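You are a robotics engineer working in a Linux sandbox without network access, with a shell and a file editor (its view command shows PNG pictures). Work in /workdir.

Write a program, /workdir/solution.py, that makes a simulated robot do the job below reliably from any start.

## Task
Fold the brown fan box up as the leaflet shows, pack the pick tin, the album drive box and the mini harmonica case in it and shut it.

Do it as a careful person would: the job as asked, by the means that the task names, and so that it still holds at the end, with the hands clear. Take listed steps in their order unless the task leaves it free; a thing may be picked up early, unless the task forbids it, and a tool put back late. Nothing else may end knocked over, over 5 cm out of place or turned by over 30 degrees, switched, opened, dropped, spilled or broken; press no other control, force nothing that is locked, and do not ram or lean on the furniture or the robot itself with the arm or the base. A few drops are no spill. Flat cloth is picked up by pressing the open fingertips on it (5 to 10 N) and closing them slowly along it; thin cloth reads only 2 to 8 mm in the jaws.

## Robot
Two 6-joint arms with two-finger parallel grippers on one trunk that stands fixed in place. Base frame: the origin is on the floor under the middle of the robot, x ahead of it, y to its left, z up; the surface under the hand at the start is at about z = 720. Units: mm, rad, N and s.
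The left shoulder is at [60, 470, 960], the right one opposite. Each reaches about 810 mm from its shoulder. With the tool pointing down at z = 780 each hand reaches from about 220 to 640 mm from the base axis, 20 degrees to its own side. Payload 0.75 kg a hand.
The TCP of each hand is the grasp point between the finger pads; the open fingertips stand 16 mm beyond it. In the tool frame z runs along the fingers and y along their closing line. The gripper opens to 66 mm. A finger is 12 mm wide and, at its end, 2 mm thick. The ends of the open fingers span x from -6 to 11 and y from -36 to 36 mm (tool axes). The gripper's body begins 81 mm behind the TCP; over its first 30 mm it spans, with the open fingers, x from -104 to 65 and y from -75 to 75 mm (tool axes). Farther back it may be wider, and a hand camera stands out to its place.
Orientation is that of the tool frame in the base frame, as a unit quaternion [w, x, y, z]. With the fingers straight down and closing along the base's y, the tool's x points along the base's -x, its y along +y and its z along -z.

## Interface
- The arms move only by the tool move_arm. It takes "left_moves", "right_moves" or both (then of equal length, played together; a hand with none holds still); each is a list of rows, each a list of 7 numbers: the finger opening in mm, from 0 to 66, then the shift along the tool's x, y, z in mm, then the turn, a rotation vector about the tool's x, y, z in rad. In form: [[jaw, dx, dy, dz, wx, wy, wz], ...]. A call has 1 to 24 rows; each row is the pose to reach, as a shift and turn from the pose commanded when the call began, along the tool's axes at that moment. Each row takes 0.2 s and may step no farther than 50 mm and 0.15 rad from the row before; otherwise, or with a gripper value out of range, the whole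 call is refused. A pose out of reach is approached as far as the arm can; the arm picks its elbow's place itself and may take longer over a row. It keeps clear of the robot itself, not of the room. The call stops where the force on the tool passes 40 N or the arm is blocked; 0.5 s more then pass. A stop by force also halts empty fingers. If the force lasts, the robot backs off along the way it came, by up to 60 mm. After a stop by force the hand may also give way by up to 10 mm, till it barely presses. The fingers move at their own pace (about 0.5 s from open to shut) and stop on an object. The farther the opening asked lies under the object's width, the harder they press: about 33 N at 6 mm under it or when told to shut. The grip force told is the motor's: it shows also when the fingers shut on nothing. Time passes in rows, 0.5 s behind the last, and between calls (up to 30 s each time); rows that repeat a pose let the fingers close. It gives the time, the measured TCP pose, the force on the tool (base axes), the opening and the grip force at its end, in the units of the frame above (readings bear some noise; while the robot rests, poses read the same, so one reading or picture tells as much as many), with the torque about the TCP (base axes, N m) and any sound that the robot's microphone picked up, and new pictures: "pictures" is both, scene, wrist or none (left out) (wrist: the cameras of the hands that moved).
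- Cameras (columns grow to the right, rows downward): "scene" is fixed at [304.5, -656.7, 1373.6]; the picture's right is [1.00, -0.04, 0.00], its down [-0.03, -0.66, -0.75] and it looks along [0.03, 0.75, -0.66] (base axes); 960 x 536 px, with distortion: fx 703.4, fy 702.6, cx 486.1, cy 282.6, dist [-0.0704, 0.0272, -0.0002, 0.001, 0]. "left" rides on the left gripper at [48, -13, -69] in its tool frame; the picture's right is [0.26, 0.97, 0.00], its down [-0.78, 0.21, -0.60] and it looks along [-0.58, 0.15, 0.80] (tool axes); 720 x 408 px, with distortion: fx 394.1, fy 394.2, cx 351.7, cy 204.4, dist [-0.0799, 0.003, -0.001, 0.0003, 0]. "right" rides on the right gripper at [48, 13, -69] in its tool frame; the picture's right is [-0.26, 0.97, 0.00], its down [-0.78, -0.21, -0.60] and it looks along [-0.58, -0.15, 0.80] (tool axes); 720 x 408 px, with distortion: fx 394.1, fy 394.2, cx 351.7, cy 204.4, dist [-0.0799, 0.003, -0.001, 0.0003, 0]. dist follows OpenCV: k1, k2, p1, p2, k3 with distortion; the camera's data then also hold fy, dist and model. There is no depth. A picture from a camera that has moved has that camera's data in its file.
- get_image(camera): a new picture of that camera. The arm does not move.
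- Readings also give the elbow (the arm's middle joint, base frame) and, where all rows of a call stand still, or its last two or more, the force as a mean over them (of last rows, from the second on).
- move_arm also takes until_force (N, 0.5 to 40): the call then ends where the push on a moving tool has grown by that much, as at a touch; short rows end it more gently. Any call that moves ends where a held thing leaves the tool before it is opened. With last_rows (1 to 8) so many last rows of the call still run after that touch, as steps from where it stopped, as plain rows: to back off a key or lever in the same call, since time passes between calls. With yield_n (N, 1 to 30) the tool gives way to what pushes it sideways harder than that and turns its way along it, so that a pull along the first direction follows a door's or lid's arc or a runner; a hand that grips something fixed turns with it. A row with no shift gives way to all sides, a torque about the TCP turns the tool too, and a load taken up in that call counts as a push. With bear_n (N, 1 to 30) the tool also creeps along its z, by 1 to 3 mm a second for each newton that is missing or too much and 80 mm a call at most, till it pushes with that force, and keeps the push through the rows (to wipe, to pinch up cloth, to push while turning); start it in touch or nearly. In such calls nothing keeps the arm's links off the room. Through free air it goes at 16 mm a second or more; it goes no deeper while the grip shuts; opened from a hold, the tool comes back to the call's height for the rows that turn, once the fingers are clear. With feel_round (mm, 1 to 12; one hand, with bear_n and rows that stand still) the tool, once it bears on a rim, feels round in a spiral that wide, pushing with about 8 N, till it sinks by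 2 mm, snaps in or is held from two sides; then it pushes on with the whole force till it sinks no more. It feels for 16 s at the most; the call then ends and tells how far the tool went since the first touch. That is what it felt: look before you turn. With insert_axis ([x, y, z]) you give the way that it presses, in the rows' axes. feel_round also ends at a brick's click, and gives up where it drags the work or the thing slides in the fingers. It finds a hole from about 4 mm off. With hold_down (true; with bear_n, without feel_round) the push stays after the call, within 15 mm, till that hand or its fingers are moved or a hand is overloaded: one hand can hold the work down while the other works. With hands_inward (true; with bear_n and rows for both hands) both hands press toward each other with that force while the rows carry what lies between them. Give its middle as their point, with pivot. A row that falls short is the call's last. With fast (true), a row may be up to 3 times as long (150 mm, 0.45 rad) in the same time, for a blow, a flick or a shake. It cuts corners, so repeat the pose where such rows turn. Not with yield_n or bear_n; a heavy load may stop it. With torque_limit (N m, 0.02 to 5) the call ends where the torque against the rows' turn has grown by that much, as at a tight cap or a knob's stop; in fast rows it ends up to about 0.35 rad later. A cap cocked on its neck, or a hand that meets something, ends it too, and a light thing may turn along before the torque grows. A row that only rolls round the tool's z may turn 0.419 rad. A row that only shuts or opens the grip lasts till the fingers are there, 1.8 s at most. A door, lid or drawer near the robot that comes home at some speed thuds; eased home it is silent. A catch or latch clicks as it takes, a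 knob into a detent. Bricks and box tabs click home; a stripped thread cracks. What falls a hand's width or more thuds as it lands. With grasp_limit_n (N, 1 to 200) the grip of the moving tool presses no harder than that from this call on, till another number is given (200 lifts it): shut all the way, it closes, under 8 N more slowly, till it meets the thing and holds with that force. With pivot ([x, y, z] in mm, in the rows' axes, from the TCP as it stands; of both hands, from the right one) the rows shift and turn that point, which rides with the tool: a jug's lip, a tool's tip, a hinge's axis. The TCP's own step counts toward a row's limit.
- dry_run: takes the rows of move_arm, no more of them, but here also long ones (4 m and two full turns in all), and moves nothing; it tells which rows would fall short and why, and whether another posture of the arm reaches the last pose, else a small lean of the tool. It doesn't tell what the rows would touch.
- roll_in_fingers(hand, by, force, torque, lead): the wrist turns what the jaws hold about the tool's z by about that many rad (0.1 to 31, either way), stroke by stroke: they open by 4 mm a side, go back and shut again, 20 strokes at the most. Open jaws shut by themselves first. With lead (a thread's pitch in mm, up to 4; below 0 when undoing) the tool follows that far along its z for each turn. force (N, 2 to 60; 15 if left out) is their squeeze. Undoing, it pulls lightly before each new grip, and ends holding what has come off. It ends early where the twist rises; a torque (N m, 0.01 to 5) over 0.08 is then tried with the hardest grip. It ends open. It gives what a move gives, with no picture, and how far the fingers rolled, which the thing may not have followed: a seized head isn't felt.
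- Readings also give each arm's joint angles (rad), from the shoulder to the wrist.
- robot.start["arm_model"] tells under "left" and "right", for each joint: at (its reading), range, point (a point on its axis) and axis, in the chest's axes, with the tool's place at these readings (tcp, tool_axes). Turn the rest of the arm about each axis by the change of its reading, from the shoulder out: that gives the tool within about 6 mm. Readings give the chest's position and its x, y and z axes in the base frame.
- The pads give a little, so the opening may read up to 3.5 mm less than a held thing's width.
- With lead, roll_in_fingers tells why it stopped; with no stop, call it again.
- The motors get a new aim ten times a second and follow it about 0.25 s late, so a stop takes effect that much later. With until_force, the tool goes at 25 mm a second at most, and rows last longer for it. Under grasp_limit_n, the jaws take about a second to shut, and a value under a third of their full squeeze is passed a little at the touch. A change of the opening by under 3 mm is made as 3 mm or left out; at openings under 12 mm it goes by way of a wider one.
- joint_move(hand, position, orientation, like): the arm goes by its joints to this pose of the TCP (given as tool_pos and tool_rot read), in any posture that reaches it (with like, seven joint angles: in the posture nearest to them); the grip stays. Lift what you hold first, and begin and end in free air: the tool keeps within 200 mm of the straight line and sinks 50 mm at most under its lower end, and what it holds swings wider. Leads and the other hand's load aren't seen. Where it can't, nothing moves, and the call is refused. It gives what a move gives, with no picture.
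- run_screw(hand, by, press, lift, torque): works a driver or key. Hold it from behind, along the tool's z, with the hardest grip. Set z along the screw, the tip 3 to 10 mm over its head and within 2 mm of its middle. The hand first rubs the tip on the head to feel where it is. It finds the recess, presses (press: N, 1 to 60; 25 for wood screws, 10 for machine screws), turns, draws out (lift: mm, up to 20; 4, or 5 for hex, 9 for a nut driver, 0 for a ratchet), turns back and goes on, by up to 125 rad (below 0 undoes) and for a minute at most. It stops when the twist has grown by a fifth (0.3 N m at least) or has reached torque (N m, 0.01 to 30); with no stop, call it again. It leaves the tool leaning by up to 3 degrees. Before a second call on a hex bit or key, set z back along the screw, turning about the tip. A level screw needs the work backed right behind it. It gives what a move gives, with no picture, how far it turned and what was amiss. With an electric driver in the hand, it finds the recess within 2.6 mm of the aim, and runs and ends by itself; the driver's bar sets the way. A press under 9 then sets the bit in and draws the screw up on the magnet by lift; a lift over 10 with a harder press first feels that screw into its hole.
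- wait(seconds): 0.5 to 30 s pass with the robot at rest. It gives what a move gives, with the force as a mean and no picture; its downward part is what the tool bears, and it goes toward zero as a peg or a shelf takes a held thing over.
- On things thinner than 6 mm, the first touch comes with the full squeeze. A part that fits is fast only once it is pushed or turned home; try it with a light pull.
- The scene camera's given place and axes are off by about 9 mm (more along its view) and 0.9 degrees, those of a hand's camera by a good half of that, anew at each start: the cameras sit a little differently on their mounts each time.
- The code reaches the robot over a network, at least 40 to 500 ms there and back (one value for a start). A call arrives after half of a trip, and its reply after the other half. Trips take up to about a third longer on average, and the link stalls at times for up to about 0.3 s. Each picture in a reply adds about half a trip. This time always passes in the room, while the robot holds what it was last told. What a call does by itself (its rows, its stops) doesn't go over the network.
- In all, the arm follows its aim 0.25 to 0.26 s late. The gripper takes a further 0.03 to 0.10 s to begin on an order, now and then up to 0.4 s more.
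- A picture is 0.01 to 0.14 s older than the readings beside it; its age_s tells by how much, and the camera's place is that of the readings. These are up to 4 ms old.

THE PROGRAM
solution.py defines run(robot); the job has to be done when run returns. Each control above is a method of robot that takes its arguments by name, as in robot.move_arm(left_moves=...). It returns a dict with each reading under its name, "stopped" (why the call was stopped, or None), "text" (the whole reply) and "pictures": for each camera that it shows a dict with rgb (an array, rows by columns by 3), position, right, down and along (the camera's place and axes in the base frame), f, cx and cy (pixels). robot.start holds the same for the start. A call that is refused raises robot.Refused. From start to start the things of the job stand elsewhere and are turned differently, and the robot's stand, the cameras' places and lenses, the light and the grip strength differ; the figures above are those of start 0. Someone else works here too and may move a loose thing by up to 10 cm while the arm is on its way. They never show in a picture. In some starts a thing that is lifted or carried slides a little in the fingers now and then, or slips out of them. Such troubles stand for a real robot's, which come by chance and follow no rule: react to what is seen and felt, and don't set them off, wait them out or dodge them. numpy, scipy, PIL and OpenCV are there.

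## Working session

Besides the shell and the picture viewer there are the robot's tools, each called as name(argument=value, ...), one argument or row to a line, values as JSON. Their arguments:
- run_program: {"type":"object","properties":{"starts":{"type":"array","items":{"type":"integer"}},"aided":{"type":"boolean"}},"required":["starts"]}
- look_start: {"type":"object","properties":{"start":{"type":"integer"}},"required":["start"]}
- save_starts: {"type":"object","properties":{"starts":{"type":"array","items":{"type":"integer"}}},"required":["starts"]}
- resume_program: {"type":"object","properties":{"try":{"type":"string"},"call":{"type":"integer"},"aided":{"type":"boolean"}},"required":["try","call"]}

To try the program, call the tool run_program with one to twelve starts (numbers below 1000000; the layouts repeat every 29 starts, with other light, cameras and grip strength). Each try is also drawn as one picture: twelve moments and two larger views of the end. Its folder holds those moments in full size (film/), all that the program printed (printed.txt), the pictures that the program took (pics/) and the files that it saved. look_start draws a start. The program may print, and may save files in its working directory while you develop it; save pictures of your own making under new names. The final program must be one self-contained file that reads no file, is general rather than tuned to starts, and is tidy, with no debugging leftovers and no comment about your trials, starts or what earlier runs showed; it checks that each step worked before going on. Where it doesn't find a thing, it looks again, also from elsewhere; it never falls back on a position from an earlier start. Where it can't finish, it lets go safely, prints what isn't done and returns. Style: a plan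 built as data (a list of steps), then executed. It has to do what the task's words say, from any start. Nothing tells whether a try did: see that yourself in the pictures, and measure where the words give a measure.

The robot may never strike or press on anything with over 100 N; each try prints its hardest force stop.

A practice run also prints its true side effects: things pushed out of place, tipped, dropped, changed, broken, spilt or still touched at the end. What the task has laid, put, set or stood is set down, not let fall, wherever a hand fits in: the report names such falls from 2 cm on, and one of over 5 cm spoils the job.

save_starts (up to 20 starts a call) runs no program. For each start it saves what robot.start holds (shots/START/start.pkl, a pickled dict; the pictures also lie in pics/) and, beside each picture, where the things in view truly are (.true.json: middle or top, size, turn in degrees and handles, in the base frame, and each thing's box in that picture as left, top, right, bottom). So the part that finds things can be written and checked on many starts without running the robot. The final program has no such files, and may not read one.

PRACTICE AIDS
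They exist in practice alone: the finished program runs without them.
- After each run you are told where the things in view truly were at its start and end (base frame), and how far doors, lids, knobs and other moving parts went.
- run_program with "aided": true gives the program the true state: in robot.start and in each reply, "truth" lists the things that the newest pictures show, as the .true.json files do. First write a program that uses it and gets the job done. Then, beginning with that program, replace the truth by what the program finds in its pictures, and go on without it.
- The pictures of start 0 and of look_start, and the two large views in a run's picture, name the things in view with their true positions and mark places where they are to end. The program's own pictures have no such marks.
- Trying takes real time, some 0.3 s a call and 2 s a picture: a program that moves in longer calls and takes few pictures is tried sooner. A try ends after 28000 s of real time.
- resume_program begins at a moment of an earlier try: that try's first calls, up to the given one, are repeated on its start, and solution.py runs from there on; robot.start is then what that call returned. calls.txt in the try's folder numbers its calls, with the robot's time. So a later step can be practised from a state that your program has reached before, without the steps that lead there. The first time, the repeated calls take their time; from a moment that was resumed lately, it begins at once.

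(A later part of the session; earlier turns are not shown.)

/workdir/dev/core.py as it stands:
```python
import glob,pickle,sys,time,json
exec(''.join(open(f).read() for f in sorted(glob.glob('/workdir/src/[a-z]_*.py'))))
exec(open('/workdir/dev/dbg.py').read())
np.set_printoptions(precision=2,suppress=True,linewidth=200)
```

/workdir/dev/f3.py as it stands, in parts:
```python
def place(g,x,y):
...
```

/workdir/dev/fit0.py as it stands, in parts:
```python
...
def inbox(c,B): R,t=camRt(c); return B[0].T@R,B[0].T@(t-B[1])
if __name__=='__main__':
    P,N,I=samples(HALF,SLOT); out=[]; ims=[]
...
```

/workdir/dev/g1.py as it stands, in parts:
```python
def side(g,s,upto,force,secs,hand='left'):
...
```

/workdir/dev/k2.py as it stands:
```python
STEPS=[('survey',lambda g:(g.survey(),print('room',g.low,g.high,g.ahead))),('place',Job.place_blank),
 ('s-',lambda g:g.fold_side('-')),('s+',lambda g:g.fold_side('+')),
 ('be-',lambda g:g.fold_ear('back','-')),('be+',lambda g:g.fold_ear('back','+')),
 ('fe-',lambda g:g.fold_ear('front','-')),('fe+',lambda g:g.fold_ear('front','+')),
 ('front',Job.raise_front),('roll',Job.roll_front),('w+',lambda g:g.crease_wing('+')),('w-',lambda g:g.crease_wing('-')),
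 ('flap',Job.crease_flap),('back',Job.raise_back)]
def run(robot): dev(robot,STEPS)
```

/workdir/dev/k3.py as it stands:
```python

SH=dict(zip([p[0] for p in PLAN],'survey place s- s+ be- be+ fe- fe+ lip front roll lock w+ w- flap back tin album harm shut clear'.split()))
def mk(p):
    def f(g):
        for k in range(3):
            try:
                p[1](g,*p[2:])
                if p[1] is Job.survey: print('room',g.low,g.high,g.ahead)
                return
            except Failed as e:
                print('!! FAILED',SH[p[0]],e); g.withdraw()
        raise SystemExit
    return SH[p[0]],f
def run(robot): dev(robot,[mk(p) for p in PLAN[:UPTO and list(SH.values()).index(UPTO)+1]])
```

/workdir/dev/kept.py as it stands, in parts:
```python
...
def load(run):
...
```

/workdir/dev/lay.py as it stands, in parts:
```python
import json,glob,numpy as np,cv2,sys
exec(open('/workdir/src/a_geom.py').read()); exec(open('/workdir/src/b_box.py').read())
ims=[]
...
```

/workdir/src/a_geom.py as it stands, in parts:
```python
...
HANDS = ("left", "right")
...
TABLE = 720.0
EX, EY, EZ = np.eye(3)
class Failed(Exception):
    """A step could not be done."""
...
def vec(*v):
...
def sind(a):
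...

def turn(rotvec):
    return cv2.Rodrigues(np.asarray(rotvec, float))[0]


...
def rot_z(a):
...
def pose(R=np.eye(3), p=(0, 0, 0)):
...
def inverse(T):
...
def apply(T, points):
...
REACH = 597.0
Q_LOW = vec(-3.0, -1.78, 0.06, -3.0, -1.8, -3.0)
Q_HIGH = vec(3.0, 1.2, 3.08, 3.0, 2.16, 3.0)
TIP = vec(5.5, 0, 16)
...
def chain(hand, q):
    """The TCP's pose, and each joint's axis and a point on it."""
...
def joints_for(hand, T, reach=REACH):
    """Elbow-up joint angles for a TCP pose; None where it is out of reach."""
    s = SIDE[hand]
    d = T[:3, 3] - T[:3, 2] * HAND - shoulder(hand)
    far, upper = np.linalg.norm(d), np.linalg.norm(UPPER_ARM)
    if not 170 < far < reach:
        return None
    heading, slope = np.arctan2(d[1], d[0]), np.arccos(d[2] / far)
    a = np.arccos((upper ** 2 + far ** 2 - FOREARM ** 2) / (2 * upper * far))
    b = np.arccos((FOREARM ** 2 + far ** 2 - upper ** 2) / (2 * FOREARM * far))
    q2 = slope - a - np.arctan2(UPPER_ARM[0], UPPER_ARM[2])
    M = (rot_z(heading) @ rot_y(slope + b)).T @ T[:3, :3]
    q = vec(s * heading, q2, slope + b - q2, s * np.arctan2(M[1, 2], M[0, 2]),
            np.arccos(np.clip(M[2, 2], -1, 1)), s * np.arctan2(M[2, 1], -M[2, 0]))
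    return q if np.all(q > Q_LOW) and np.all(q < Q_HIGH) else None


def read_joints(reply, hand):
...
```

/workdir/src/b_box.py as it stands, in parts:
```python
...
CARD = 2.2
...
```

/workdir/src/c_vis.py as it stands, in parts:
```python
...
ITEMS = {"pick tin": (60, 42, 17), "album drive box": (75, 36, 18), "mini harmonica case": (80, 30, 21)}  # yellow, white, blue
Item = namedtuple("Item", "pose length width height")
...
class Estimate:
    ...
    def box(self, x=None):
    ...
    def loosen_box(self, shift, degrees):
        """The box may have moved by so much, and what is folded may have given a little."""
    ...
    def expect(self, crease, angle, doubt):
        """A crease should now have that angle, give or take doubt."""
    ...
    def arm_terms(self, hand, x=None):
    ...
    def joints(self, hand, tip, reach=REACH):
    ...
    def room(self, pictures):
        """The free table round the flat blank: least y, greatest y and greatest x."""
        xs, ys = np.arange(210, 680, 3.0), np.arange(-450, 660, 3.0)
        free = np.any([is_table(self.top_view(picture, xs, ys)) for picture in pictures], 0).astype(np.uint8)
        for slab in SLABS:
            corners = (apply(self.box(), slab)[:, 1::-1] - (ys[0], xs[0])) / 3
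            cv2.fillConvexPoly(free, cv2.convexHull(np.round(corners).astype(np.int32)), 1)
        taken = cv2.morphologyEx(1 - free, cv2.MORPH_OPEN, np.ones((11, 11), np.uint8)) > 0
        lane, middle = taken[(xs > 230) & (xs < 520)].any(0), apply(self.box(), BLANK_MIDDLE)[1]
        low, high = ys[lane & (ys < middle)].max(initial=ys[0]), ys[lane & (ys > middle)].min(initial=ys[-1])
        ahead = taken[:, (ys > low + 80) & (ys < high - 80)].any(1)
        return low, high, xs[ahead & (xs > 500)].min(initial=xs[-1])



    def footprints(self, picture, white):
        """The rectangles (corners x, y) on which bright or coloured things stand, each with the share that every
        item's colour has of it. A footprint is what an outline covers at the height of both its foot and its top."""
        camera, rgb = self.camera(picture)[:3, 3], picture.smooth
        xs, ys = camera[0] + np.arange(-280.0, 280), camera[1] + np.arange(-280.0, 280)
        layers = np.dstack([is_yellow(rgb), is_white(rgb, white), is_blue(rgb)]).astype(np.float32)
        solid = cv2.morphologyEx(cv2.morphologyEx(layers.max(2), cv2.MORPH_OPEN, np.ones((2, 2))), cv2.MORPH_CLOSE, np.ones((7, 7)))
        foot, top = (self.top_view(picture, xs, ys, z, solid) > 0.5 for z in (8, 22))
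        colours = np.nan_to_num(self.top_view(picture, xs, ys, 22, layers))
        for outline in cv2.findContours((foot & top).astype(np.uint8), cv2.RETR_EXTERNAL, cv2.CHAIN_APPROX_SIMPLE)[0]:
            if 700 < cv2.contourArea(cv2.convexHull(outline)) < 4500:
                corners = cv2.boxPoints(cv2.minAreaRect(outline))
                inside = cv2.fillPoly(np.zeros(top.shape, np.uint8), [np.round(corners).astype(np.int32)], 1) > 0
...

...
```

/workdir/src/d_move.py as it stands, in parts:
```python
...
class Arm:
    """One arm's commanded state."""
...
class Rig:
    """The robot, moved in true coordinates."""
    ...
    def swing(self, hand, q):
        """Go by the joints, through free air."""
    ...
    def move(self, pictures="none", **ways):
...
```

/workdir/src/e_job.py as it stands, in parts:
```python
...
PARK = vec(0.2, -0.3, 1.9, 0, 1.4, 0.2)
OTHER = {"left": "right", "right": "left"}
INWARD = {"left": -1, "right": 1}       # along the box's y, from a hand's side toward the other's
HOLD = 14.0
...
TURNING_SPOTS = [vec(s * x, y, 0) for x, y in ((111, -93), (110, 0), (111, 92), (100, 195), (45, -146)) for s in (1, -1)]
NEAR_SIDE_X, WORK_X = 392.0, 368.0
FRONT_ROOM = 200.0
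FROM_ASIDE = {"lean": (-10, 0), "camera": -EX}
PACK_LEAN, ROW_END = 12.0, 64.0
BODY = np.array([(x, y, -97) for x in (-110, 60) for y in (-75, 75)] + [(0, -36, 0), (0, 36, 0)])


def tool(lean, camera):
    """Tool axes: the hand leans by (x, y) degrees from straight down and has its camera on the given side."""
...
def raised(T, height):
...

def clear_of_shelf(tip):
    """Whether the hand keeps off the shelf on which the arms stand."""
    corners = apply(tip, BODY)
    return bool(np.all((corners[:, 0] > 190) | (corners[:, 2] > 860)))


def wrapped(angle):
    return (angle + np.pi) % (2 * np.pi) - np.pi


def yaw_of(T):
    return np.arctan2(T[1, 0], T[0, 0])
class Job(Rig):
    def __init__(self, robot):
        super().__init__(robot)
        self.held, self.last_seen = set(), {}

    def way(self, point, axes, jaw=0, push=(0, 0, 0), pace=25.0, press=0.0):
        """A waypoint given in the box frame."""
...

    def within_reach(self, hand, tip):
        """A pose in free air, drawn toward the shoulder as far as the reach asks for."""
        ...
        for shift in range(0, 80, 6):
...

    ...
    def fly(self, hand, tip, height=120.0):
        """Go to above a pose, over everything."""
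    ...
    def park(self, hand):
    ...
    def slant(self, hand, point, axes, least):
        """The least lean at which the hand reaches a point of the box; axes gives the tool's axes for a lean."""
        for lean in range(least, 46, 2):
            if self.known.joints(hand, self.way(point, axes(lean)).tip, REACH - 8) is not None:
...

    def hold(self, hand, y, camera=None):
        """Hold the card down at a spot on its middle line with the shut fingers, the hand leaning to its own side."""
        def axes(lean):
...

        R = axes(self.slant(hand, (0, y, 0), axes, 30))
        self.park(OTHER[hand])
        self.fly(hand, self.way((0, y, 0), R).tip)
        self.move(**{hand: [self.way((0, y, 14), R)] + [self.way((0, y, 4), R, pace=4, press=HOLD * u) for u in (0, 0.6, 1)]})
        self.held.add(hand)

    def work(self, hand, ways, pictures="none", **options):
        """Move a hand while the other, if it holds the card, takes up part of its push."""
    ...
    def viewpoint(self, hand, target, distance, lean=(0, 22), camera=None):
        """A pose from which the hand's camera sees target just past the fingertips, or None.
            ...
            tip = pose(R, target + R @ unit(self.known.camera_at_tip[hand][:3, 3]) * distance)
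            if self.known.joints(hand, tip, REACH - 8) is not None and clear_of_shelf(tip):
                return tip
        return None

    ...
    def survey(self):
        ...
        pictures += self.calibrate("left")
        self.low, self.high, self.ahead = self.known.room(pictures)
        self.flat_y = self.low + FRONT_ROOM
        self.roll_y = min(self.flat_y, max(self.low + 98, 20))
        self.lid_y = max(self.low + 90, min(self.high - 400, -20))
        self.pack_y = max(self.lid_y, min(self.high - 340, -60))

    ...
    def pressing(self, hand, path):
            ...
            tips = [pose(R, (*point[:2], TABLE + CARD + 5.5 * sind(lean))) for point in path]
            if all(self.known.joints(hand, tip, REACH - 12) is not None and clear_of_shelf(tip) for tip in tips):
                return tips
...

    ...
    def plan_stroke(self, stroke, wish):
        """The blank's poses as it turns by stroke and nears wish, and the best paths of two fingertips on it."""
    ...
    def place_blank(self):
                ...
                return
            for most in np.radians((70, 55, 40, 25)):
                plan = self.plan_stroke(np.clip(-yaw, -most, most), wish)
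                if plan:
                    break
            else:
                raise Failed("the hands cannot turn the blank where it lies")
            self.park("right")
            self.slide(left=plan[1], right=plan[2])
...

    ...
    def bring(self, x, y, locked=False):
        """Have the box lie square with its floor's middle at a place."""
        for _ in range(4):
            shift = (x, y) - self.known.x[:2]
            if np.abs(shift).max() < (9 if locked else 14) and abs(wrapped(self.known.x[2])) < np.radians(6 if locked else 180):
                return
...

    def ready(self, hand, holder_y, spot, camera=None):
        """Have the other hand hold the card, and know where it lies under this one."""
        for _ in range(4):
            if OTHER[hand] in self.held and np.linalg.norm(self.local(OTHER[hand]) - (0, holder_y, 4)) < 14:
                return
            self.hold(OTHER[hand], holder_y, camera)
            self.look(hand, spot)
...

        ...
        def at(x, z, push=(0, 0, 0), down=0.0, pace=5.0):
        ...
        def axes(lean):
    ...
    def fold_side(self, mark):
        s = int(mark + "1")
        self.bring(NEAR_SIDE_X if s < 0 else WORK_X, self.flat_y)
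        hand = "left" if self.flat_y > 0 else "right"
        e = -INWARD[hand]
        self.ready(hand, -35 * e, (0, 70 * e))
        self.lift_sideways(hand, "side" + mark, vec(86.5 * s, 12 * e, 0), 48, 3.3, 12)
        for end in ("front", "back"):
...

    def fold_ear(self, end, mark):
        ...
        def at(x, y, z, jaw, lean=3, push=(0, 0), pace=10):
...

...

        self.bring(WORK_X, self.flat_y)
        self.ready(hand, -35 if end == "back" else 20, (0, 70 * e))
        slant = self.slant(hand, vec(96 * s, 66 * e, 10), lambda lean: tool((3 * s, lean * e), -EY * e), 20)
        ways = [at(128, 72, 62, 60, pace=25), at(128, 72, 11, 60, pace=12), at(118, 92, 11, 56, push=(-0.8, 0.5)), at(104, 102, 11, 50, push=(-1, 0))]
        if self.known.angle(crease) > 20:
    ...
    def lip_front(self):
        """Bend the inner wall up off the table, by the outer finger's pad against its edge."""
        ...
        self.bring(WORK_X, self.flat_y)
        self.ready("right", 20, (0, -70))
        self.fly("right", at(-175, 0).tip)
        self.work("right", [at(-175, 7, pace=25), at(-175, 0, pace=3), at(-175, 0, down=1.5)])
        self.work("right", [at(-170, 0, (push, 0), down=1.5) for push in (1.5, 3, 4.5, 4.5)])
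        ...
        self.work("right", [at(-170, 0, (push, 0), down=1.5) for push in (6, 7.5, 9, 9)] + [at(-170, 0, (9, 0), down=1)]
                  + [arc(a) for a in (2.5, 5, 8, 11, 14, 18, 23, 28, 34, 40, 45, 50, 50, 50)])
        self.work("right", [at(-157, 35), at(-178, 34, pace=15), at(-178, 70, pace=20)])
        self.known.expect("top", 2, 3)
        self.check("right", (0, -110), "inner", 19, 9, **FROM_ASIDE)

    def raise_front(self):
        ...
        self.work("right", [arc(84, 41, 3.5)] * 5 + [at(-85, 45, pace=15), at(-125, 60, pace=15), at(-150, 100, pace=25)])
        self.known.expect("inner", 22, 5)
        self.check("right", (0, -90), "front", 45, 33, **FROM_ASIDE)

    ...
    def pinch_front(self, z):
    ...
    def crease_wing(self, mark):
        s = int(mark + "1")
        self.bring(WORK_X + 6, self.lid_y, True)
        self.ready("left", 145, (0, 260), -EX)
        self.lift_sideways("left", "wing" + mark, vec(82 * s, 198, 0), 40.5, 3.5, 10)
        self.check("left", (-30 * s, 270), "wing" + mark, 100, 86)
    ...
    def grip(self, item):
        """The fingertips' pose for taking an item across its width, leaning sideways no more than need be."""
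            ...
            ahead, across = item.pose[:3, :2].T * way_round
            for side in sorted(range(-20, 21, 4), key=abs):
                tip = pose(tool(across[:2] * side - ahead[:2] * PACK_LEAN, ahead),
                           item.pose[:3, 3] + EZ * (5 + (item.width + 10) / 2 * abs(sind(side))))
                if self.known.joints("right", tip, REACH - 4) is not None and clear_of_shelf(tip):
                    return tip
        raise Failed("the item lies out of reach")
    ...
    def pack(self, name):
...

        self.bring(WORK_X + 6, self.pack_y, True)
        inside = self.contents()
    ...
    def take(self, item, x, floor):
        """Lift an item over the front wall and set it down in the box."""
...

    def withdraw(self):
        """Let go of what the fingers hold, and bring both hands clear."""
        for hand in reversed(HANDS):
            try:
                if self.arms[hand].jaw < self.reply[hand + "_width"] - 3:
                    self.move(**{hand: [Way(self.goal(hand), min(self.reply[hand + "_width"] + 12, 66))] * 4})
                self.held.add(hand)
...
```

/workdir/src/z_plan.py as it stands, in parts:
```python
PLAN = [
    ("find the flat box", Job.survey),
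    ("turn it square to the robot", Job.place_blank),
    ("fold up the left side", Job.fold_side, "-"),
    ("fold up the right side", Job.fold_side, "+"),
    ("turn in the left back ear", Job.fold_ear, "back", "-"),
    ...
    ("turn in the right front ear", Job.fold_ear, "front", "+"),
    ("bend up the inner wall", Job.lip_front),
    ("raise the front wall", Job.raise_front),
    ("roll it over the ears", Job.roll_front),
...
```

```bash
cd /workdir && cat dev/dry.py; grep -h "^room" runs/06*/printed.txt runs/05*/printed.txt | sort | uniq; python - <<'E'
import json,glob
T={}
for f in glob.glob(f'shots/13/**/*.true.json',recursive=True):
    d=json.load(open(f)); d=d if isinstance(d,list) else d.get('things',d)
    for x in d: T[x['name']]=x
for k,v in T.items():
    if 'fan box ' not in k: print(k,{a:b for a,b in v.items() if a in('centre','size','yaw')})
E
```

```text
from core import *
exec(open('k2.py').read())
class Fake:
    Refused=KeyError
    def __init__(s):
        s.start={h+'_joint angles':np.insert(PARK,2,0) for h in HANDS}; s.g=None
    def rep(s,**k):
        return dict({h+'_joint angles':np.insert(a.q,2,0) for h,a in s.g.arms.items()},stopped=None,text='click, click',**{h+'_width':8 for h in HANDS})
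    move_arm=joint_move=rep
BB=np.array([(x,y,z) for x in(-110,60) for y in(-75,75) for z in(-97,-127)]+[(0,-36,0),(0,36,0)])
def test(low,gap):
    r=Fake(); g=Job(r); r.g=g; g.low,g.high,g.ahead=low,low+gap,600
    g.flat_y=low+FRONT_ROOM; g.roll_y=min(g.flat_y,max(low+98,20)); g.lid_y=max(low+80,min(g.high-400,-20)); g.known.x[:3]=392,g.flat_y,0
    def look(hand,spot,distance=170,cameras=''):
        if OTHER[hand] not in g.held: g.park(OTHER[hand])
        tip=g.viewpoint(hand,apply(g.known.box(),(*spot,0)),distance); g.fly(hand,tip,tip[2,3]-TABLE)
    g.look=look; stat={}
    cf=Arm.command_for
    def spyc(a,q,push):
        T=cf(a,q,push); P=apply(g.known.tip(a.name,q),BB); lowp=P[P[:,2]<838]
        st=stat.setdefault(name,[999,0]); st[0]=min(st[0],lowp[:,0].min(initial=999)); st[1]=max(st[1],np.linalg.norm(T[:3,3]-T[:3,2]*HAND-shoulder(a.name))); return T
    Arm.command_for=spyc; out=''
    for name,f in STEPS[2:]:
        try: f(g)
        except Failed as e: out+=f' [{name}: {e}]'
    Arm.command_for=cf
    print(low,gap,out,' '.join(f'{n}:'+('x%.0f'%a if a<190 else '')+('r%.0f'%b if b>592 else '') for n,(a,b) in stat.items() if a<190 or b>592))
for low in(-300,-260,-210,-195,-150,-110,-70):
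    for gap in(500,560): test(low,gap)
room -147.0 411.0 606.0
room -147.0 414.0 606.0 box [339.3 194. ] 152.2057184572009
room -240.0 318.0 642.0
room -249.0 315.0 618.0
room -252.0 315.0 618.0
room -291.0 267.0 612.0
room -39.0 471.0 603.0
room -60.0 462.0 570.0
room -60.0 462.0 573.0
brown fan box {'centre': [396.0, 299.0, 722.0], 'size': [173.0, 138.0, 3.0], 'yaw': 179.0}
pick tin {'centre': [416.0, -125.0, 732.0], 'size': [60.0, 42.0, 17.0], 'yaw': -74.0}
album drive box {'centre': [486.0, -99.0, 733.0], 'size': [75.0, 36.0, 18.0], 'yaw': -69.0}
mini harmonica case {'centre': [551.0, -75.0, 734.0], 'size': [80.0, 30.0, 21.0], 'yaw': -65.0}
```

```bash
cd /workdir && python - <<'E'
s=open('src/e_job.py').read()
def rep(a,b,n=1):
    global s
    assert s.count(a)>=1,a
    assert n is None or s.count(a)==n,(a,s.count(a))
    s=s.replace(a,b)
rep('''BODY = np.array([(x, y, -97) for x in (-110, 60) for y in (-75, 75)] + [(0, -36, 0), (0, 36, 0)])
''','''BODY = np.array([(x, y, -97) for x in (-110, 60) for y in (-75, 75)] + [(0, -36, 0), (0, 36, 0)])
SHELF_X, SHELF_Z = 180.0, 860.0         # the arms stand on a shelf that the hands have to keep off
''')
rep('''def clear_of_shelf(tip):
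    """Whether the hand keeps off the shelf on which the arms stand."""
    corners = apply(tip, BODY)
    return bool(np.all((corners[:, 0] > 190) | (corners[:, 2] > 860)))


''','')
rep('''    def within_reach(self, hand, tip):''','''    def shelf_gap(self, hand, tip, spare=8):
        """How far a pose keeps the hand off the shelf, both as seen and as the robot reckons;
        minus infinity unless it is in reach with so much to spare."""
        q = self.known.joints(hand, tip, REACH - spare)
        if q is None:
            return -np.inf
        corners = np.r_[apply(tip, BODY), apply(chain(hand, q)[0], BODY + TIP)]
        return corners[corners[:, 2] < SHELF_Z, 0].min(initial=np.inf) - SHELF_X

    def near_x(self, hand, y, overhang):
        """The box's x at which a hand can work so far from its middle on the robot's side."""
        tip = pose(tool((-5, -INWARD[hand] * 30), EY * INWARD[hand]), (NEAR_SIDE_X - overhang, y, TABLE))
        return np.clip(NEAR_SIDE_X + 14 - self.shelf_gap(hand, tip, 0), WORK_X, NEAR_SIDE_X + 15)

    def within_reach(self, hand, tip):''')
rep('''            if self.known.joints(hand, tip, REACH - 8) is not None and clear_of_shelf(tip):
                return tip
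        return None''','''            if self.shelf_gap(hand, tip) > 10:
                return tip
        return None''')
rep('''if all(self.known.joints(hand, tip, REACH - 12) is not None and clear_of_shelf(tip) for tip in tips):''','''if all(self.shelf_gap(hand, tip, 12) > 6 for tip in tips):''')
rep('''            for most in np.radians((70, 55, 40, 25)):
                plan = self.plan_stroke(np.clip(-yaw, -most, most), wish)
                if plan:
                    break
            else:
                raise Failed("the hands cannot turn the blank where it lies")
''','''            ways_round = [-yaw] + [np.sign(yaw) * 2 * np.pi - yaw] * int(abs(yaw) > 2.4)
            plans = (self.plan_stroke(np.clip(left, -most, most), wish - (nearer, 0))
                     for nearer in (0, 40) for left in ways_round for most in np.radians((70, 55, 40, 25)))
            plan = next(filter(None, plans), None)
            if plan is None:
                raise Failed("the hands cannot turn the blank where it lies")
''')
rep('''if np.abs(shift).max() < (9 if locked else 14) and abs(wrapped(self.known.x[2])) < np.radians(6 if locked else 180):''',
    '''if np.all(np.abs(shift) < (9, 9 if locked else 14)) and (abs(wrapped(self.known.x[2])) < 0.1 or not locked):''')
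rep('''        self.bring(NEAR_SIDE_X if s < 0 else WORK_X, self.flat_y)
        hand = "left" if self.flat_y > 0 else "right"
        e = -INWARD[hand]
''','''        hand = "left" if self.flat_y > 0 else "right"
        e = -INWARD[hand]
        self.bring(self.near_x(hand, self.flat_y, 110) if s < 0 else None, self.flat_y)
''')
rep('''        self.bring(WORK_X, self.flat_y)
        self.ready(hand, -35 if end == "back" else 20, (0, 70 * e))''','''        self.bring(self.near_x(hand, self.flat_y + 72 * e, 97) if s < 0 else WORK_X if end == "front" else None, self.flat_y)
        self.ready(hand, -35 if end == "back" else 20, (0, 70 * e))''')
rep('''        """Have the box lie square with its floor's middle at a place."""
''','''        """Have the middle of the box's floor lie at a place; with no x, at any that is good to work at."""
        x = np.clip(self.known.x[0], WORK_X, NEAR_SIDE_X) if x is None else x
''')
rep('''        self.bring(WORK_X + 6, self.lid_y, True)
        self.ready("left", 145, (0, 260), -EX)
        self.lift_sideways''','''        self.bring(self.near_x("left", self.lid_y + 198, 98), self.lid_y, True)
        self.ready("left", 145, (0, 260), -EX)
        self.lift_sideways''')
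rep('''        self.bring(WORK_X + 6, self.lid_y, True)
        self.pinch_front(14)''','''        self.bring(None, self.lid_y, True)
        self.pinch_front(14)''')
# the lip shares the edge catch
rep('''        self.known.expect("top", 2, 3)
        self.check("right", (0, -110), "inner", 19, 9, **FROM_ASIDE)
''','')
rep('''        self.ready("right", 20, (0, -70))
        self.fly("right", at(-182, 0).tip)
        self.work("right", [at(-182, 14, pace=25)''','''        self.lip_front()
        self.work("right", [at(-184, 40, pace=25), at(-182, 14, pace=25)''')
rep('''for a in (2.5, 5, 8, 11, 14, 18, 23, 28, 34, 40, 45, 50, 50, 50)])
        self.work("right", [at(-157, 35), at(-178, 34, pace=15), at(-178, 70, pace=20)])''','''for a in (2.5, 5, 8, 11, 14, 18, 23, 28, 34, 40, 45, 50, 50, 50)])
        self.work("right", [at(-157, 35), at(-180, 34, pace=15)])''')
rep('''        self.known.expect("inner", 22, 5)
''','''        self.known.expect("top", 4, 3)
        self.known.expect("inner", 16, 5)
''')
rep('''            for side in sorted(range(-20, 21, 4), key=abs):
                tip = pose(tool(across[:2] * side - ahead[:2] * PACK_LEAN, ahead),
                           item.pose[:3, 3] + EZ * (5 + (item.width + 10) / 2 * abs(sind(side))))
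                if self.known.joints("right", tip, REACH - 4) is not None and clear_of_shelf(tip):
                    return tip''','''            for side in sorted(range(-20, 21, 2), key=abs):
                tip = pose(tool(across[:2] * side - ahead[:2] * PACK_LEAN, ahead),
                           item.pose[:3, 3] + EZ * max(5, item.width / 2 * abs(sind(side)) + 1))
                if self.shelf_gap("right", tip, 4) > 1:
                    return tip''')
rep('''    def withdraw(self):
        """Let go of what the fingers hold, and bring both hands clear."""
        for hand in reversed(HANDS):
            try:
                if self''','''    def withdraw(self):
        """Let go of what the fingers hold, and bring both hands clear."""
        for hand in reversed(HANDS):
            try:
                self.swing(hand, read_joints(self.reply, hand))
                if self''')
open('src/e_job.py','w').write(s)
s=open('src/z_plan.py').read()
rep('''    ("bend up the inner wall", Job.lip_front),\n''','')
open('src/z_plan.py','w').write(s)
s=open('dev/k3.py').read()
rep(' lip front',' front')
open('dev/k3.py','w').write(s)
E
cat > dev/dry.py <<'E'
from core import *
import multiprocessing
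class Fake:
    Refused=KeyError
    def __init__(s):
        s.start={h+'_joint angles':np.insert(PARK,2,0) for h in HANDS}; s.g=None; s.w=8
    def rep(s,**k):
        return dict({h+'_joint angles':np.insert(a.q,2,0) for h,a in s.g.arms.items()},stopped=None,text='',heard='click',**{h+'_width':s.w for h in HANDS})
    move_arm=joint_move=rep
def layout(s):
    T={}
    for f in glob.glob(f'/workdir/shots/{s}/**/*.true.json',recursive=True):
        d=json.load(open(f)); d=d if isinstance(d,list) else d.get('things',d)
        for x in d: T[x['name']]=x
    return T
def test(a):
    s,seed=a; rng=np.random.default_rng(seed*100+s); T=layout(s); t=T['album drive box']; c=vec(*t['centre']); y=np.radians(t['yaw'])
    low=c[1]+abs(np.sin(y))*50+abs(np.cos(y))*110-(3 if s!=13 else 25)
    r=Fake(); g=Job(r); r.g=g; high={13:471,2:462}.get(s,min(low+560,465)); K=g.known
    if seed:
        for h in HANDS: K.x[K.ARM[h]][:6]=rng.normal(size=6)*vec(0.012,0.015,0.015,0.04,0.03,0.03)
    g.plan_places(low,high,590) if hasattr(g,'plan_places') else None
    b=T['brown fan box']; K.x[:3]=*b['centre'][:2],np.radians(b['yaw'])
    if seed: K.x[:2]+=rng.normal(size=2)*15; K.x[2]+=rng.normal()*0.15
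    def look(hand,spot,distance=170,cameras='',**st):
        if OTHER[hand] not in g.held: g.park(OTHER[hand])
        tip=g.viewpoint(hand,apply(K.box(),(*spot,0)),distance,**st)
        if tip is None: notes.add('noview '+name)
        else: g.fly(hand,tip,tip[2,3]-TABLE)
    def check(hand,spot,crease,hoped,least,**st): look(hand,spot,**st); K.expect(crease,hoped,2)
    br=Job.bring
    def bring(x,y,locked=False):
        br(g,x,y,locked)
        if seed and x is not None and not g.held: K.x[0]=x+rng.uniform(-8,8); K.x[1]=y+rng.uniform(-8,8)
    def pack(n):
        g.bring(PACK_X,g.pack_y,True)
        if n not in T: return
        t=T[n]; it=Item(pose(rot_z(np.radians(t['yaw'])%np.pi),(*t['centre'][:2],724)),*ITEMS[n]); r.w=it.width
        g.fly('right',raised(g.grip(it),85)); g.take(it,(43,-1,-45)[list(ITEMS).index(n)],CARD); r.w=8
    g.look,g.check,g.bring,g.calibrate=look,check,bring,lambda h:None; stat={}; notes=set()
    cf=Arm.command_for
    def spyc(a,q,push):
        P=apply(chain(a.name,q)[0],BODY+TIP); gap=P[P[:,2]<845,0].min(initial=999)-180
        if gap<2: stat[name]=min(stat.get(name,9),round(gap))
        return cf(a,q,push)
    Arm.command_for=spyc; out=''
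    for name,f,*args in PLAN[1:]:
        try: pack(*args) if f is Job.pack else f(g,*args)
        except Failed as e:
            out+=f' [{name}: {e}]'; g.held.clear()
            if 'turn it' in name: K.x[:3]=392,g.flat_y,0
    Arm.command_for=cf
    return f'{s}/{seed} low {low:.0f}{out} {stat or ""} {notes or ""}' if out or stat or notes else None
if __name__=='__main__':
    jobs=[(s,k) for s in (eval(sys.argv[2]) if len(sys.argv)>2 else range(29)) for k in range(int(sys.argv[1]))]
    with multiprocessing.Pool(2) as p: print(*filter(None,p.map(test,jobs)),sep='\n')
E
python - <<'E'
s=open('/workdir/src/e_job.py').read()
s=s.replace('''        self.low, self.high, self.ahead = self.known.room(pictures)
        self.flat_y''','''        self.plan_places(*self.known.room(pictures))

    def plan_places(self, low, high, ahead):
        """Choose the box's y for the stages of the work, within the free part of the table."""
        self.low, self.high, self.ahead = low, high, ahead
        self.flat_y''')
s=s.replace('WORK_X + 6, self.pack_y','PACK_X, self.pack_y').replace('NEAR_SIDE_X, WORK_X = 392.0, 368.0','NEAR_SIDE_X, WORK_X, PACK_X = 392.0, 368.0, 370.0')
open('/workdir/src/e_job.py','w').write(s)
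E
cd dev && time OMP_NUM_THREADS=1 python dry.py 3
```

```text
2/0 low -62 [turn in the left front ear: the right hand cannot reach [318. 103. 727.]] [turn in the right front ear: the right hand cannot reach the box where it lies]  
2/1 low -62 [turn in the left front ear: the right hand cannot reach [313. 104. 727.]] [turn in the right front ear: the right hand cannot reach the box where it lies]  
2/2 low -62 [turn in the left front ear: the right hand cannot reach [328. 103. 728.]]  
13/0 low -38 [turn in the left front ear: the right hand cannot reach [336. 101. 728.]] [turn in the right front ear: the right hand cannot reach the box where it lies] [fold the right wing: the right hand cannot reach the box where it lies] [fold the left wing: the right hand cannot reach the box where it lies] [fold the flap: the right hand cannot reach the box where it lies] [pack the pick tin: the right hand cannot reach [411.  64. 799.]]  
13/1 low -38 [turn in the left front ear: the right hand cannot reach [341.  96. 728.]] [turn in the right front ear: the right hand cannot reach the box where it lies] [fold the right wing: the right hand cannot reach the box where it lies] [fold the left wing: the right hand cannot reach the box where it lies] [fold the flap: the right hand cannot reach the box where it lies] [pack the pick tin: the right hand cannot reach [415.  56. 726.]]  
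13/2 low -38 [turn in the left front ear: the right hand cannot reach [334. 107. 728.]] [turn in the right front ear: the right hand cannot reach the box where it lies] [fold the right wing: the right hand cannot reach the box where it lies] [fold the left wing: the right hand cannot reach the box where it lies] [fold the flap: the right hand cannot reach the box where it lies]  
26/2 low -167 {'turn in the left front ear': -4} 
27/1 low -95 {'pack the pick tin': 1} 
28/0 low -59 [turn in the left front ear: the right hand cannot reach [318. 105. 727.]] [turn in the right front ear: the right hand cannot reach the box where it lies] [fold the right wing: the right hand cannot reach the box where it lies] [fold the left wing: the right hand cannot reach the box where it lies] [fold the flap: the right hand cannot reach the box where it lies]  
28/1 low -59 [fold the right wing: the right hand cannot reach the box where it lies] [fold the left wing: the right hand cannot reach the box where it lies] [fold the flap: the right hand cannot reach the box where it lies]  
28/2 low -59 [turn in the left front ear: the right hand cannot reach [341.  93. 728.]] [turn in the right front ear: the right hand cannot reach the box where it lies] [fold the right wing: the right hand cannot reach the box where it lies]  
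real	0m39.383s
user	1m17.929s
sys	0m0.053s
```

```bash
cd /workdir && python - <<'E'
s=open('src/e_job.py').read()
def rep(a,b,n=1):
    global s
    assert s.count(a)>=1,a
    assert n is None or s.count(a)==n,(a,s.count(a))
    s=s.replace(a,b)
rep('NEAR_SIDE_X, WORK_X, PACK_X = 392.0, 368.0, 370.0','NEAR_SIDE_X, WORK_X = 392.0, 352.0')
rep('PACK_X','WORK_X',None)
rep('self.low + 90, min','self.low + 86, min')
rep('self.ready("left", 145,','self.ready("left", 138,',2)
rep('''        slant = self.slant(hand, vec(96 * s, 66 * e, 10), lambda lean: tool((3 * s, lean * e), -EY * e), 20)
''','''        slant = max(self.slant(hand, vec(x * s, y * e, z), lambda lean: tool((tilt * s, lean * e), -EY * e), 20)
                    for x, y, z, tilt in ((98, 72, 11, 3), (76, 44, 11, 3), (56, 34, 7, -17)))
''')
rep('for lean in range(least, 46, 2):','for lean in range(least, 49, 2):')
open('src/e_job.py','w').write(s)
s=open('src/c_vis.py').read()
rep('(xs > 230) & (xs < 520)','(xs > 250) & (xs < 480)')
rep('''xs[-1])



    def footprints''','''xs[-1])

    def footprints''')
open('src/c_vis.py','w').write(s)
s=open('dev/dry.py').read()
rep('PACK_X','WORK_X')
rep("    low=c[1]+abs(np.sin(y))*50+abs(np.cos(y))*110-(3 if s!=13 else 25)\n","""    P=np.array([c[:2]+rot_z(y)[:2,:2]@(a,b) for a in(-50,50) for b in np.linspace(-110,110,45)]); low=P[(P[:,0]>250)&(P[:,0]<480),1].max()
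""")
open('dev/dry.py','w').write(s)
E
cd dev && time OMP_NUM_THREADS=1 python dry.py 5
```

```text
9/3 low -73 {'turn in the left back ear': -1} 
13/2 low -49 [fold the right wing: the right hand cannot reach the box where it lies]  
13/4 low -49 [raise the back wall: the right hand cannot reach [308.  61. 840.]]  
26/2 low -164 {'turn in the left front ear': -4} 
27/1 low -93 {'pack the pick tin': 1} 
real	1m19.520s
user	2m33.276s
sys	0m0.095s
```

```bash
cd /workdir && python - <<'E'
s=open('src/e_job.py').read()
def rep(a,b,n=1):
    global s
    assert s.count(a)>=1,a
    assert n is None or s.count(a)==n,(a,s.count(a))
    s=s.replace(a,b)
rep('''    def hold(self, hand, y, camera=None):
        """Hold the card down at a spot on its middle line with the shut fingers, the hand leaning to its own side."""''','''    def hold(self, hand, spot, camera=None):
        """Hold the card down at a spot with the shut fingers, the hand leaning to its own side."""''')
rep('''        R = axes(self.slant(hand, (0, y, 0), axes, 30))
        self.park(OTHER[hand])
        self.fly(hand, self.way((0, y, 0), R).tip)
        self.move(**{hand: [self.way((0, y, 14), R)] + [self.way((0, y, 4), R, pace=4, press=HOLD * u) for u in (0, 0.6, 1)]})''',
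'''        R = axes(self.slant(hand, (*spot, 0), axes, 30))
        self.park(OTHER[hand])
        self.fly(hand, self.way((*spot, 0), R).tip)
        self.move(**{hand: [self.way((*spot, 14), R)] + [self.way((*spot, 4), R, pace=4, press=HOLD * u) for u in (0, 0.6, 1)]})''')
rep('def ready(self, hand, holder_y, spot, camera=None):','def ready(self, hand, held_at, spot, camera=None):')
rep('(0, holder_y, 4)','(*held_at, 4)')
rep('self.hold(OTHER[hand], holder_y, camera)','self.hold(OTHER[hand], held_at, camera)')
rep('self.ready(hand, -35 * e,','self.ready(hand, (0, -35 * e),')
rep('self.ready(hand, -35 if end == "back" else 20,','self.ready(hand, (0, -35 if end == "back" else 20),')
rep('self.ready("right", 20,','self.ready("right", (0, 20),',None)
rep('self.ready("left", 138,','self.ready("left", (-15, 138),',2)
rep('NEAR_SIDE_X + 15)','NEAR_SIDE_X + 25)')
open('src/e_job.py','w').write(s)
s=open('dev/dry.py').read()
rep("            out+=f' [{name}: {e}]'; g.held.clear()","            out+=f' [{name}: {e} {[x.name for x in traceback.extract_tb(e.__traceback__)][1:]}]'; g.held.clear()")
open('dev/dry.py','w').write(s)
E
cd dev && time OMP_NUM_THREADS=1 python dry.py 14 "(2,9,13,26,28,1,12)"
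```

```text
9/3 low -73 {'turn in the left back ear': -1} 
13/2 low -49 [raise the back wall: the right hand cannot reach [306.  62. 840.] ['raise_back', 'pinch_front', 'fly', 'rise', 'move', 'steps']]  
13/13 low -49 [turn in the right front ear: the right hand cannot reach the box where it lies ['fold_ear', '<genexpr>', 'slant']]  
26/2 low -164 {'turn in the left front ear': -4} 
real	0m54.570s
user	1m45.065s
sys	0m0.059s
```

```bash
cd /workdir/dev && python - <<'E'
from core import *
for run in sorted(glob.glob('/workdir/runs/06[0-6]*')+glob.glob('/workdir/runs/05[89]*')):
    try: L=pickle.load(open(run+'/log.pkl','rb'))
    except: continue
    out=[]
    for l in L:
        for h in l['hs']:
            q=read_joints(l['r'],h); g=l['arms'][h]['q']
            if abs(q[3]-g[3])>0.25 or q[4]<0.15: out.append(f"{l['n']}{h[0]}:{q[3]:.2f},{q[4]:.2f}/{g[3]:.2f},{g[4]:.2f}")
    print(run[-12:],*out[:14])
E
python - <<'E'
s=open('/workdir/dev/dry.py').read()
s=s.replace("        if gap<2: stat[name]=min(stat.get(name,9),round(gap))\n","""        if gap<2: stat[name]=(round(gap),(inverse(K.box())@K.tip(a.name,q))[:3,3].round().tolist(),round(K.x[0]))
        if abs(q[3])>2 and os.environ.get('Q'): stat[name+'Q']=(a.name[0],round(q[3],1),round(q[4],2))
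""").replace('import multiprocessing','import multiprocessing,os')
open('/workdir/dev/dry.py','w').write(s)
E
OMP_NUM_THREADS=1 Q=1 python dry.py 4 "(2,9,13,26,1,0)" | cut -c1-420
```

```text
s/058_start0
s/059_start0 282l:1.62,0.15/1.66,0.15
s/060_start0
s/061_start1
/061_start13
s/061_start2 62l:0.89,0.04/1.18,0.03 100l:1.11,0.14/1.09,0.15 101l:1.23,0.14/1.24,0.14 159l:0.76,0.12/0.75,0.13
s/061_start7
s/062_start1
s/063_start1
s/064_start1
s/065_start1
/066_start10 237l:1.10,0.13/1.10,0.13 238l:1.07,0.13/1.08,0.14 240l:0.94,0.13/0.95,0.13 241l:1.07,0.12/1.11,0.12
/066_start13
s/066_start2 62l:0.89,0.04/1.29,0.03 97l:1.23,0.14/1.25,0.14 98l:1.21,0.14/1.21,0.15 100l:1.15,0.14/1.10,0.14 101l:1.25,0.14/1.27,0.14 159l:0.71,0.13/0.71,0.12 286r:0.20,0.12/0.18,0.10 295r:0.47,0.02/0.49,0.02 301l:1.10,0.19/1.96,0.19
s/066_start7 261l:1.14,0.12/1.13,0.12 262l:1.17,0.12/1.10,0.13 264l:0.94,0.13/0.96,0.13 265l:1.06,0.12/1.12,0.12
9/3 low -73 {'turn in the left back ear': (0, [-98.0, 72.0, 13.0], 373)} 
13/2 low -49 [raise the back wall: the right hand cannot reach [306.  62. 840.] ['raise_back', 'pinch_front', 'fly', 'rise', 'move', 'steps']]  
26/2 low -164 {'turn in the left front ear': (-1, [-95.0, -79.0, 13.0], 368)} 
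```

```bash
cd /workdir && python - <<'E'
s=open('src/e_job.py').read()
def rep(a,b,n=1):
    global s
    assert s.count(a)>=1,a
    assert n is None or s.count(a)==n,(a,s.count(a))
    s=s.replace(a,b)
rep('NEAR_SIDE_X + 14 -','NEAR_SIDE_X + 18 -')
rep('NEAR_SIDE_X, WORK_X = 392.0, 352.0','NEAR_SIDE_X, WORK_X = 392.0, 348.0')
open('src/e_job.py','w').write(s)
s=open('src/a_geom.py').read()
rep('''    return q if np.all(q > Q_LOW)''','''    if abs(q[3]) > 2.2:
        q[3:] = wrapped(q[3] + np.pi), -q[4], wrapped(q[5] + np.pi)
    return q if np.all(q > Q_LOW)''')
rep('''def turn(rotvec):''','''def wrapped(angle):
    return (angle + np.pi) % (2 * np.pi) - np.pi


def turn(rotvec):''')
open('src/a_geom.py','w').write(s)
s=open('src/e_job.py').read()
rep('''def wrapped(angle):
    return (angle + np.pi) % (2 * np.pi) - np.pi


''','')
open('src/e_job.py','w').write(s)
s=open('dev/k3.py').read()
rep("g.withdraw()","g.recover()")
open('dev/k3.py','w').write(s)
s=open('src/e_job.py').read()
s=s.rstrip('\n')+'''

    def recover(self):
        """After a step went wrong: bring the hands clear and see where the box now is."""
        self.withdraw()
        if self.low is not None:
            self.known.loosen_box(15, 5)
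            self.look("left" if self.known.x[1] > 60 else "right", (0, 0), 230)
'''
rep('''        self.held, self.last_seen = set(), {}
''','''        self.held, self.last_seen, self.low = set(), {}, None
''')
open('src/e_job.py','w').write(s)
E
cd dev; OMP_NUM_THREADS=1 python dry.py 14 "(2,9,13,26,28,1,12)" | cut -c1-300; cd ..; python dev/mk.py k3.py
```

```text
13/2 low -49 [raise the back wall: the right hand cannot reach [338. 118. 782.] ['raise_back', 'pinch_front', 'fly', 'rise', 'move', 'steps']]  
13/6 low -49 [raise the back wall: the right hand cannot reach [307.  61. 840.] ['raise_back', 'pinch_front', 'fly', 'rise', 'move', 'steps']]  
26/2 low -164 {'turn in the left front ear': (1, [-98.0, -72.0, 13.0], 372)} 
```

```bash
cd /workdir/dev && cat > /tmp/t.py <<'E'
import sys; sys.path.insert(0,'/workdir/dev')
import dry,core
from core import *
st=Rig.steps
def steps(s,hand,ways):
    try: return st(s,hand,ways)
    except Failed:
        core.Q_LOW[:]=-9; core.Q_HIGH[:]=9
        print(s.arms[hand].q)
        offsets, base, mount = s.known.arm_terms(hand)
        for w in ways: print(w.tip[:3,3],joints_for(hand, inverse(base) @ w.tip @ s.known.camera_at_tip[hand] @ inverse(mount), 600),offsets)
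        raise
Rig.steps=steps
print(dry.test((13,2)))
E
python /tmp/t.py | cut -c1-200
```

```text
[ 1.12  1.16  0.93 -0.45  0.16  1.79]
[373.81 182.54 724.  ] [ 1.13  1.19  0.94 -0.48  0.13  1.76] [ 0.01  0.03  0.   -0.04 -0.03 -0.03]
[370.06 175.87 730.  ] [ 1.13  1.14  1.01 -0.63  0.1   1.91] [ 0.01  0.03  0.   -0.04 -0.03 -0.03]
[337.57 118.12 782.  ] [ 1.14  0.83  1.49  0.73 -0.1   0.56] [ 0.01  0.03  0.   -0.04 -0.03 -0.03]
[301.33  53.71 840.  ] [ 1.16  0.52  1.86  0.53 -0.16  0.78] [ 0.01  0.03  0.   -0.04 -0.03 -0.03]
13/2 low -49 [raise the back wall: the right hand cannot reach [338. 118. 782.] ['raise_back', 'pinch_front', 'fly', 'rise', 'move', 'steps', 'steps']]  
```

```bash
cd /workdir && python - <<'E'
s=open('src/a_geom.py').read()
s=s.replace('    if abs(q[3]) > 2.2:\n','    if abs(q[3]) > 2.2 or abs(q[5]) > 2.9 and q[4] < 0.25:\n')
open('src/a_geom.py','w').write(s)
E
cd dev; OMP_NUM_THREADS=1 python dry.py 14 "(13,28)" | cut -c1-300; cd ..; python dev/mk.py k3.py
```

```text
(no output)
```

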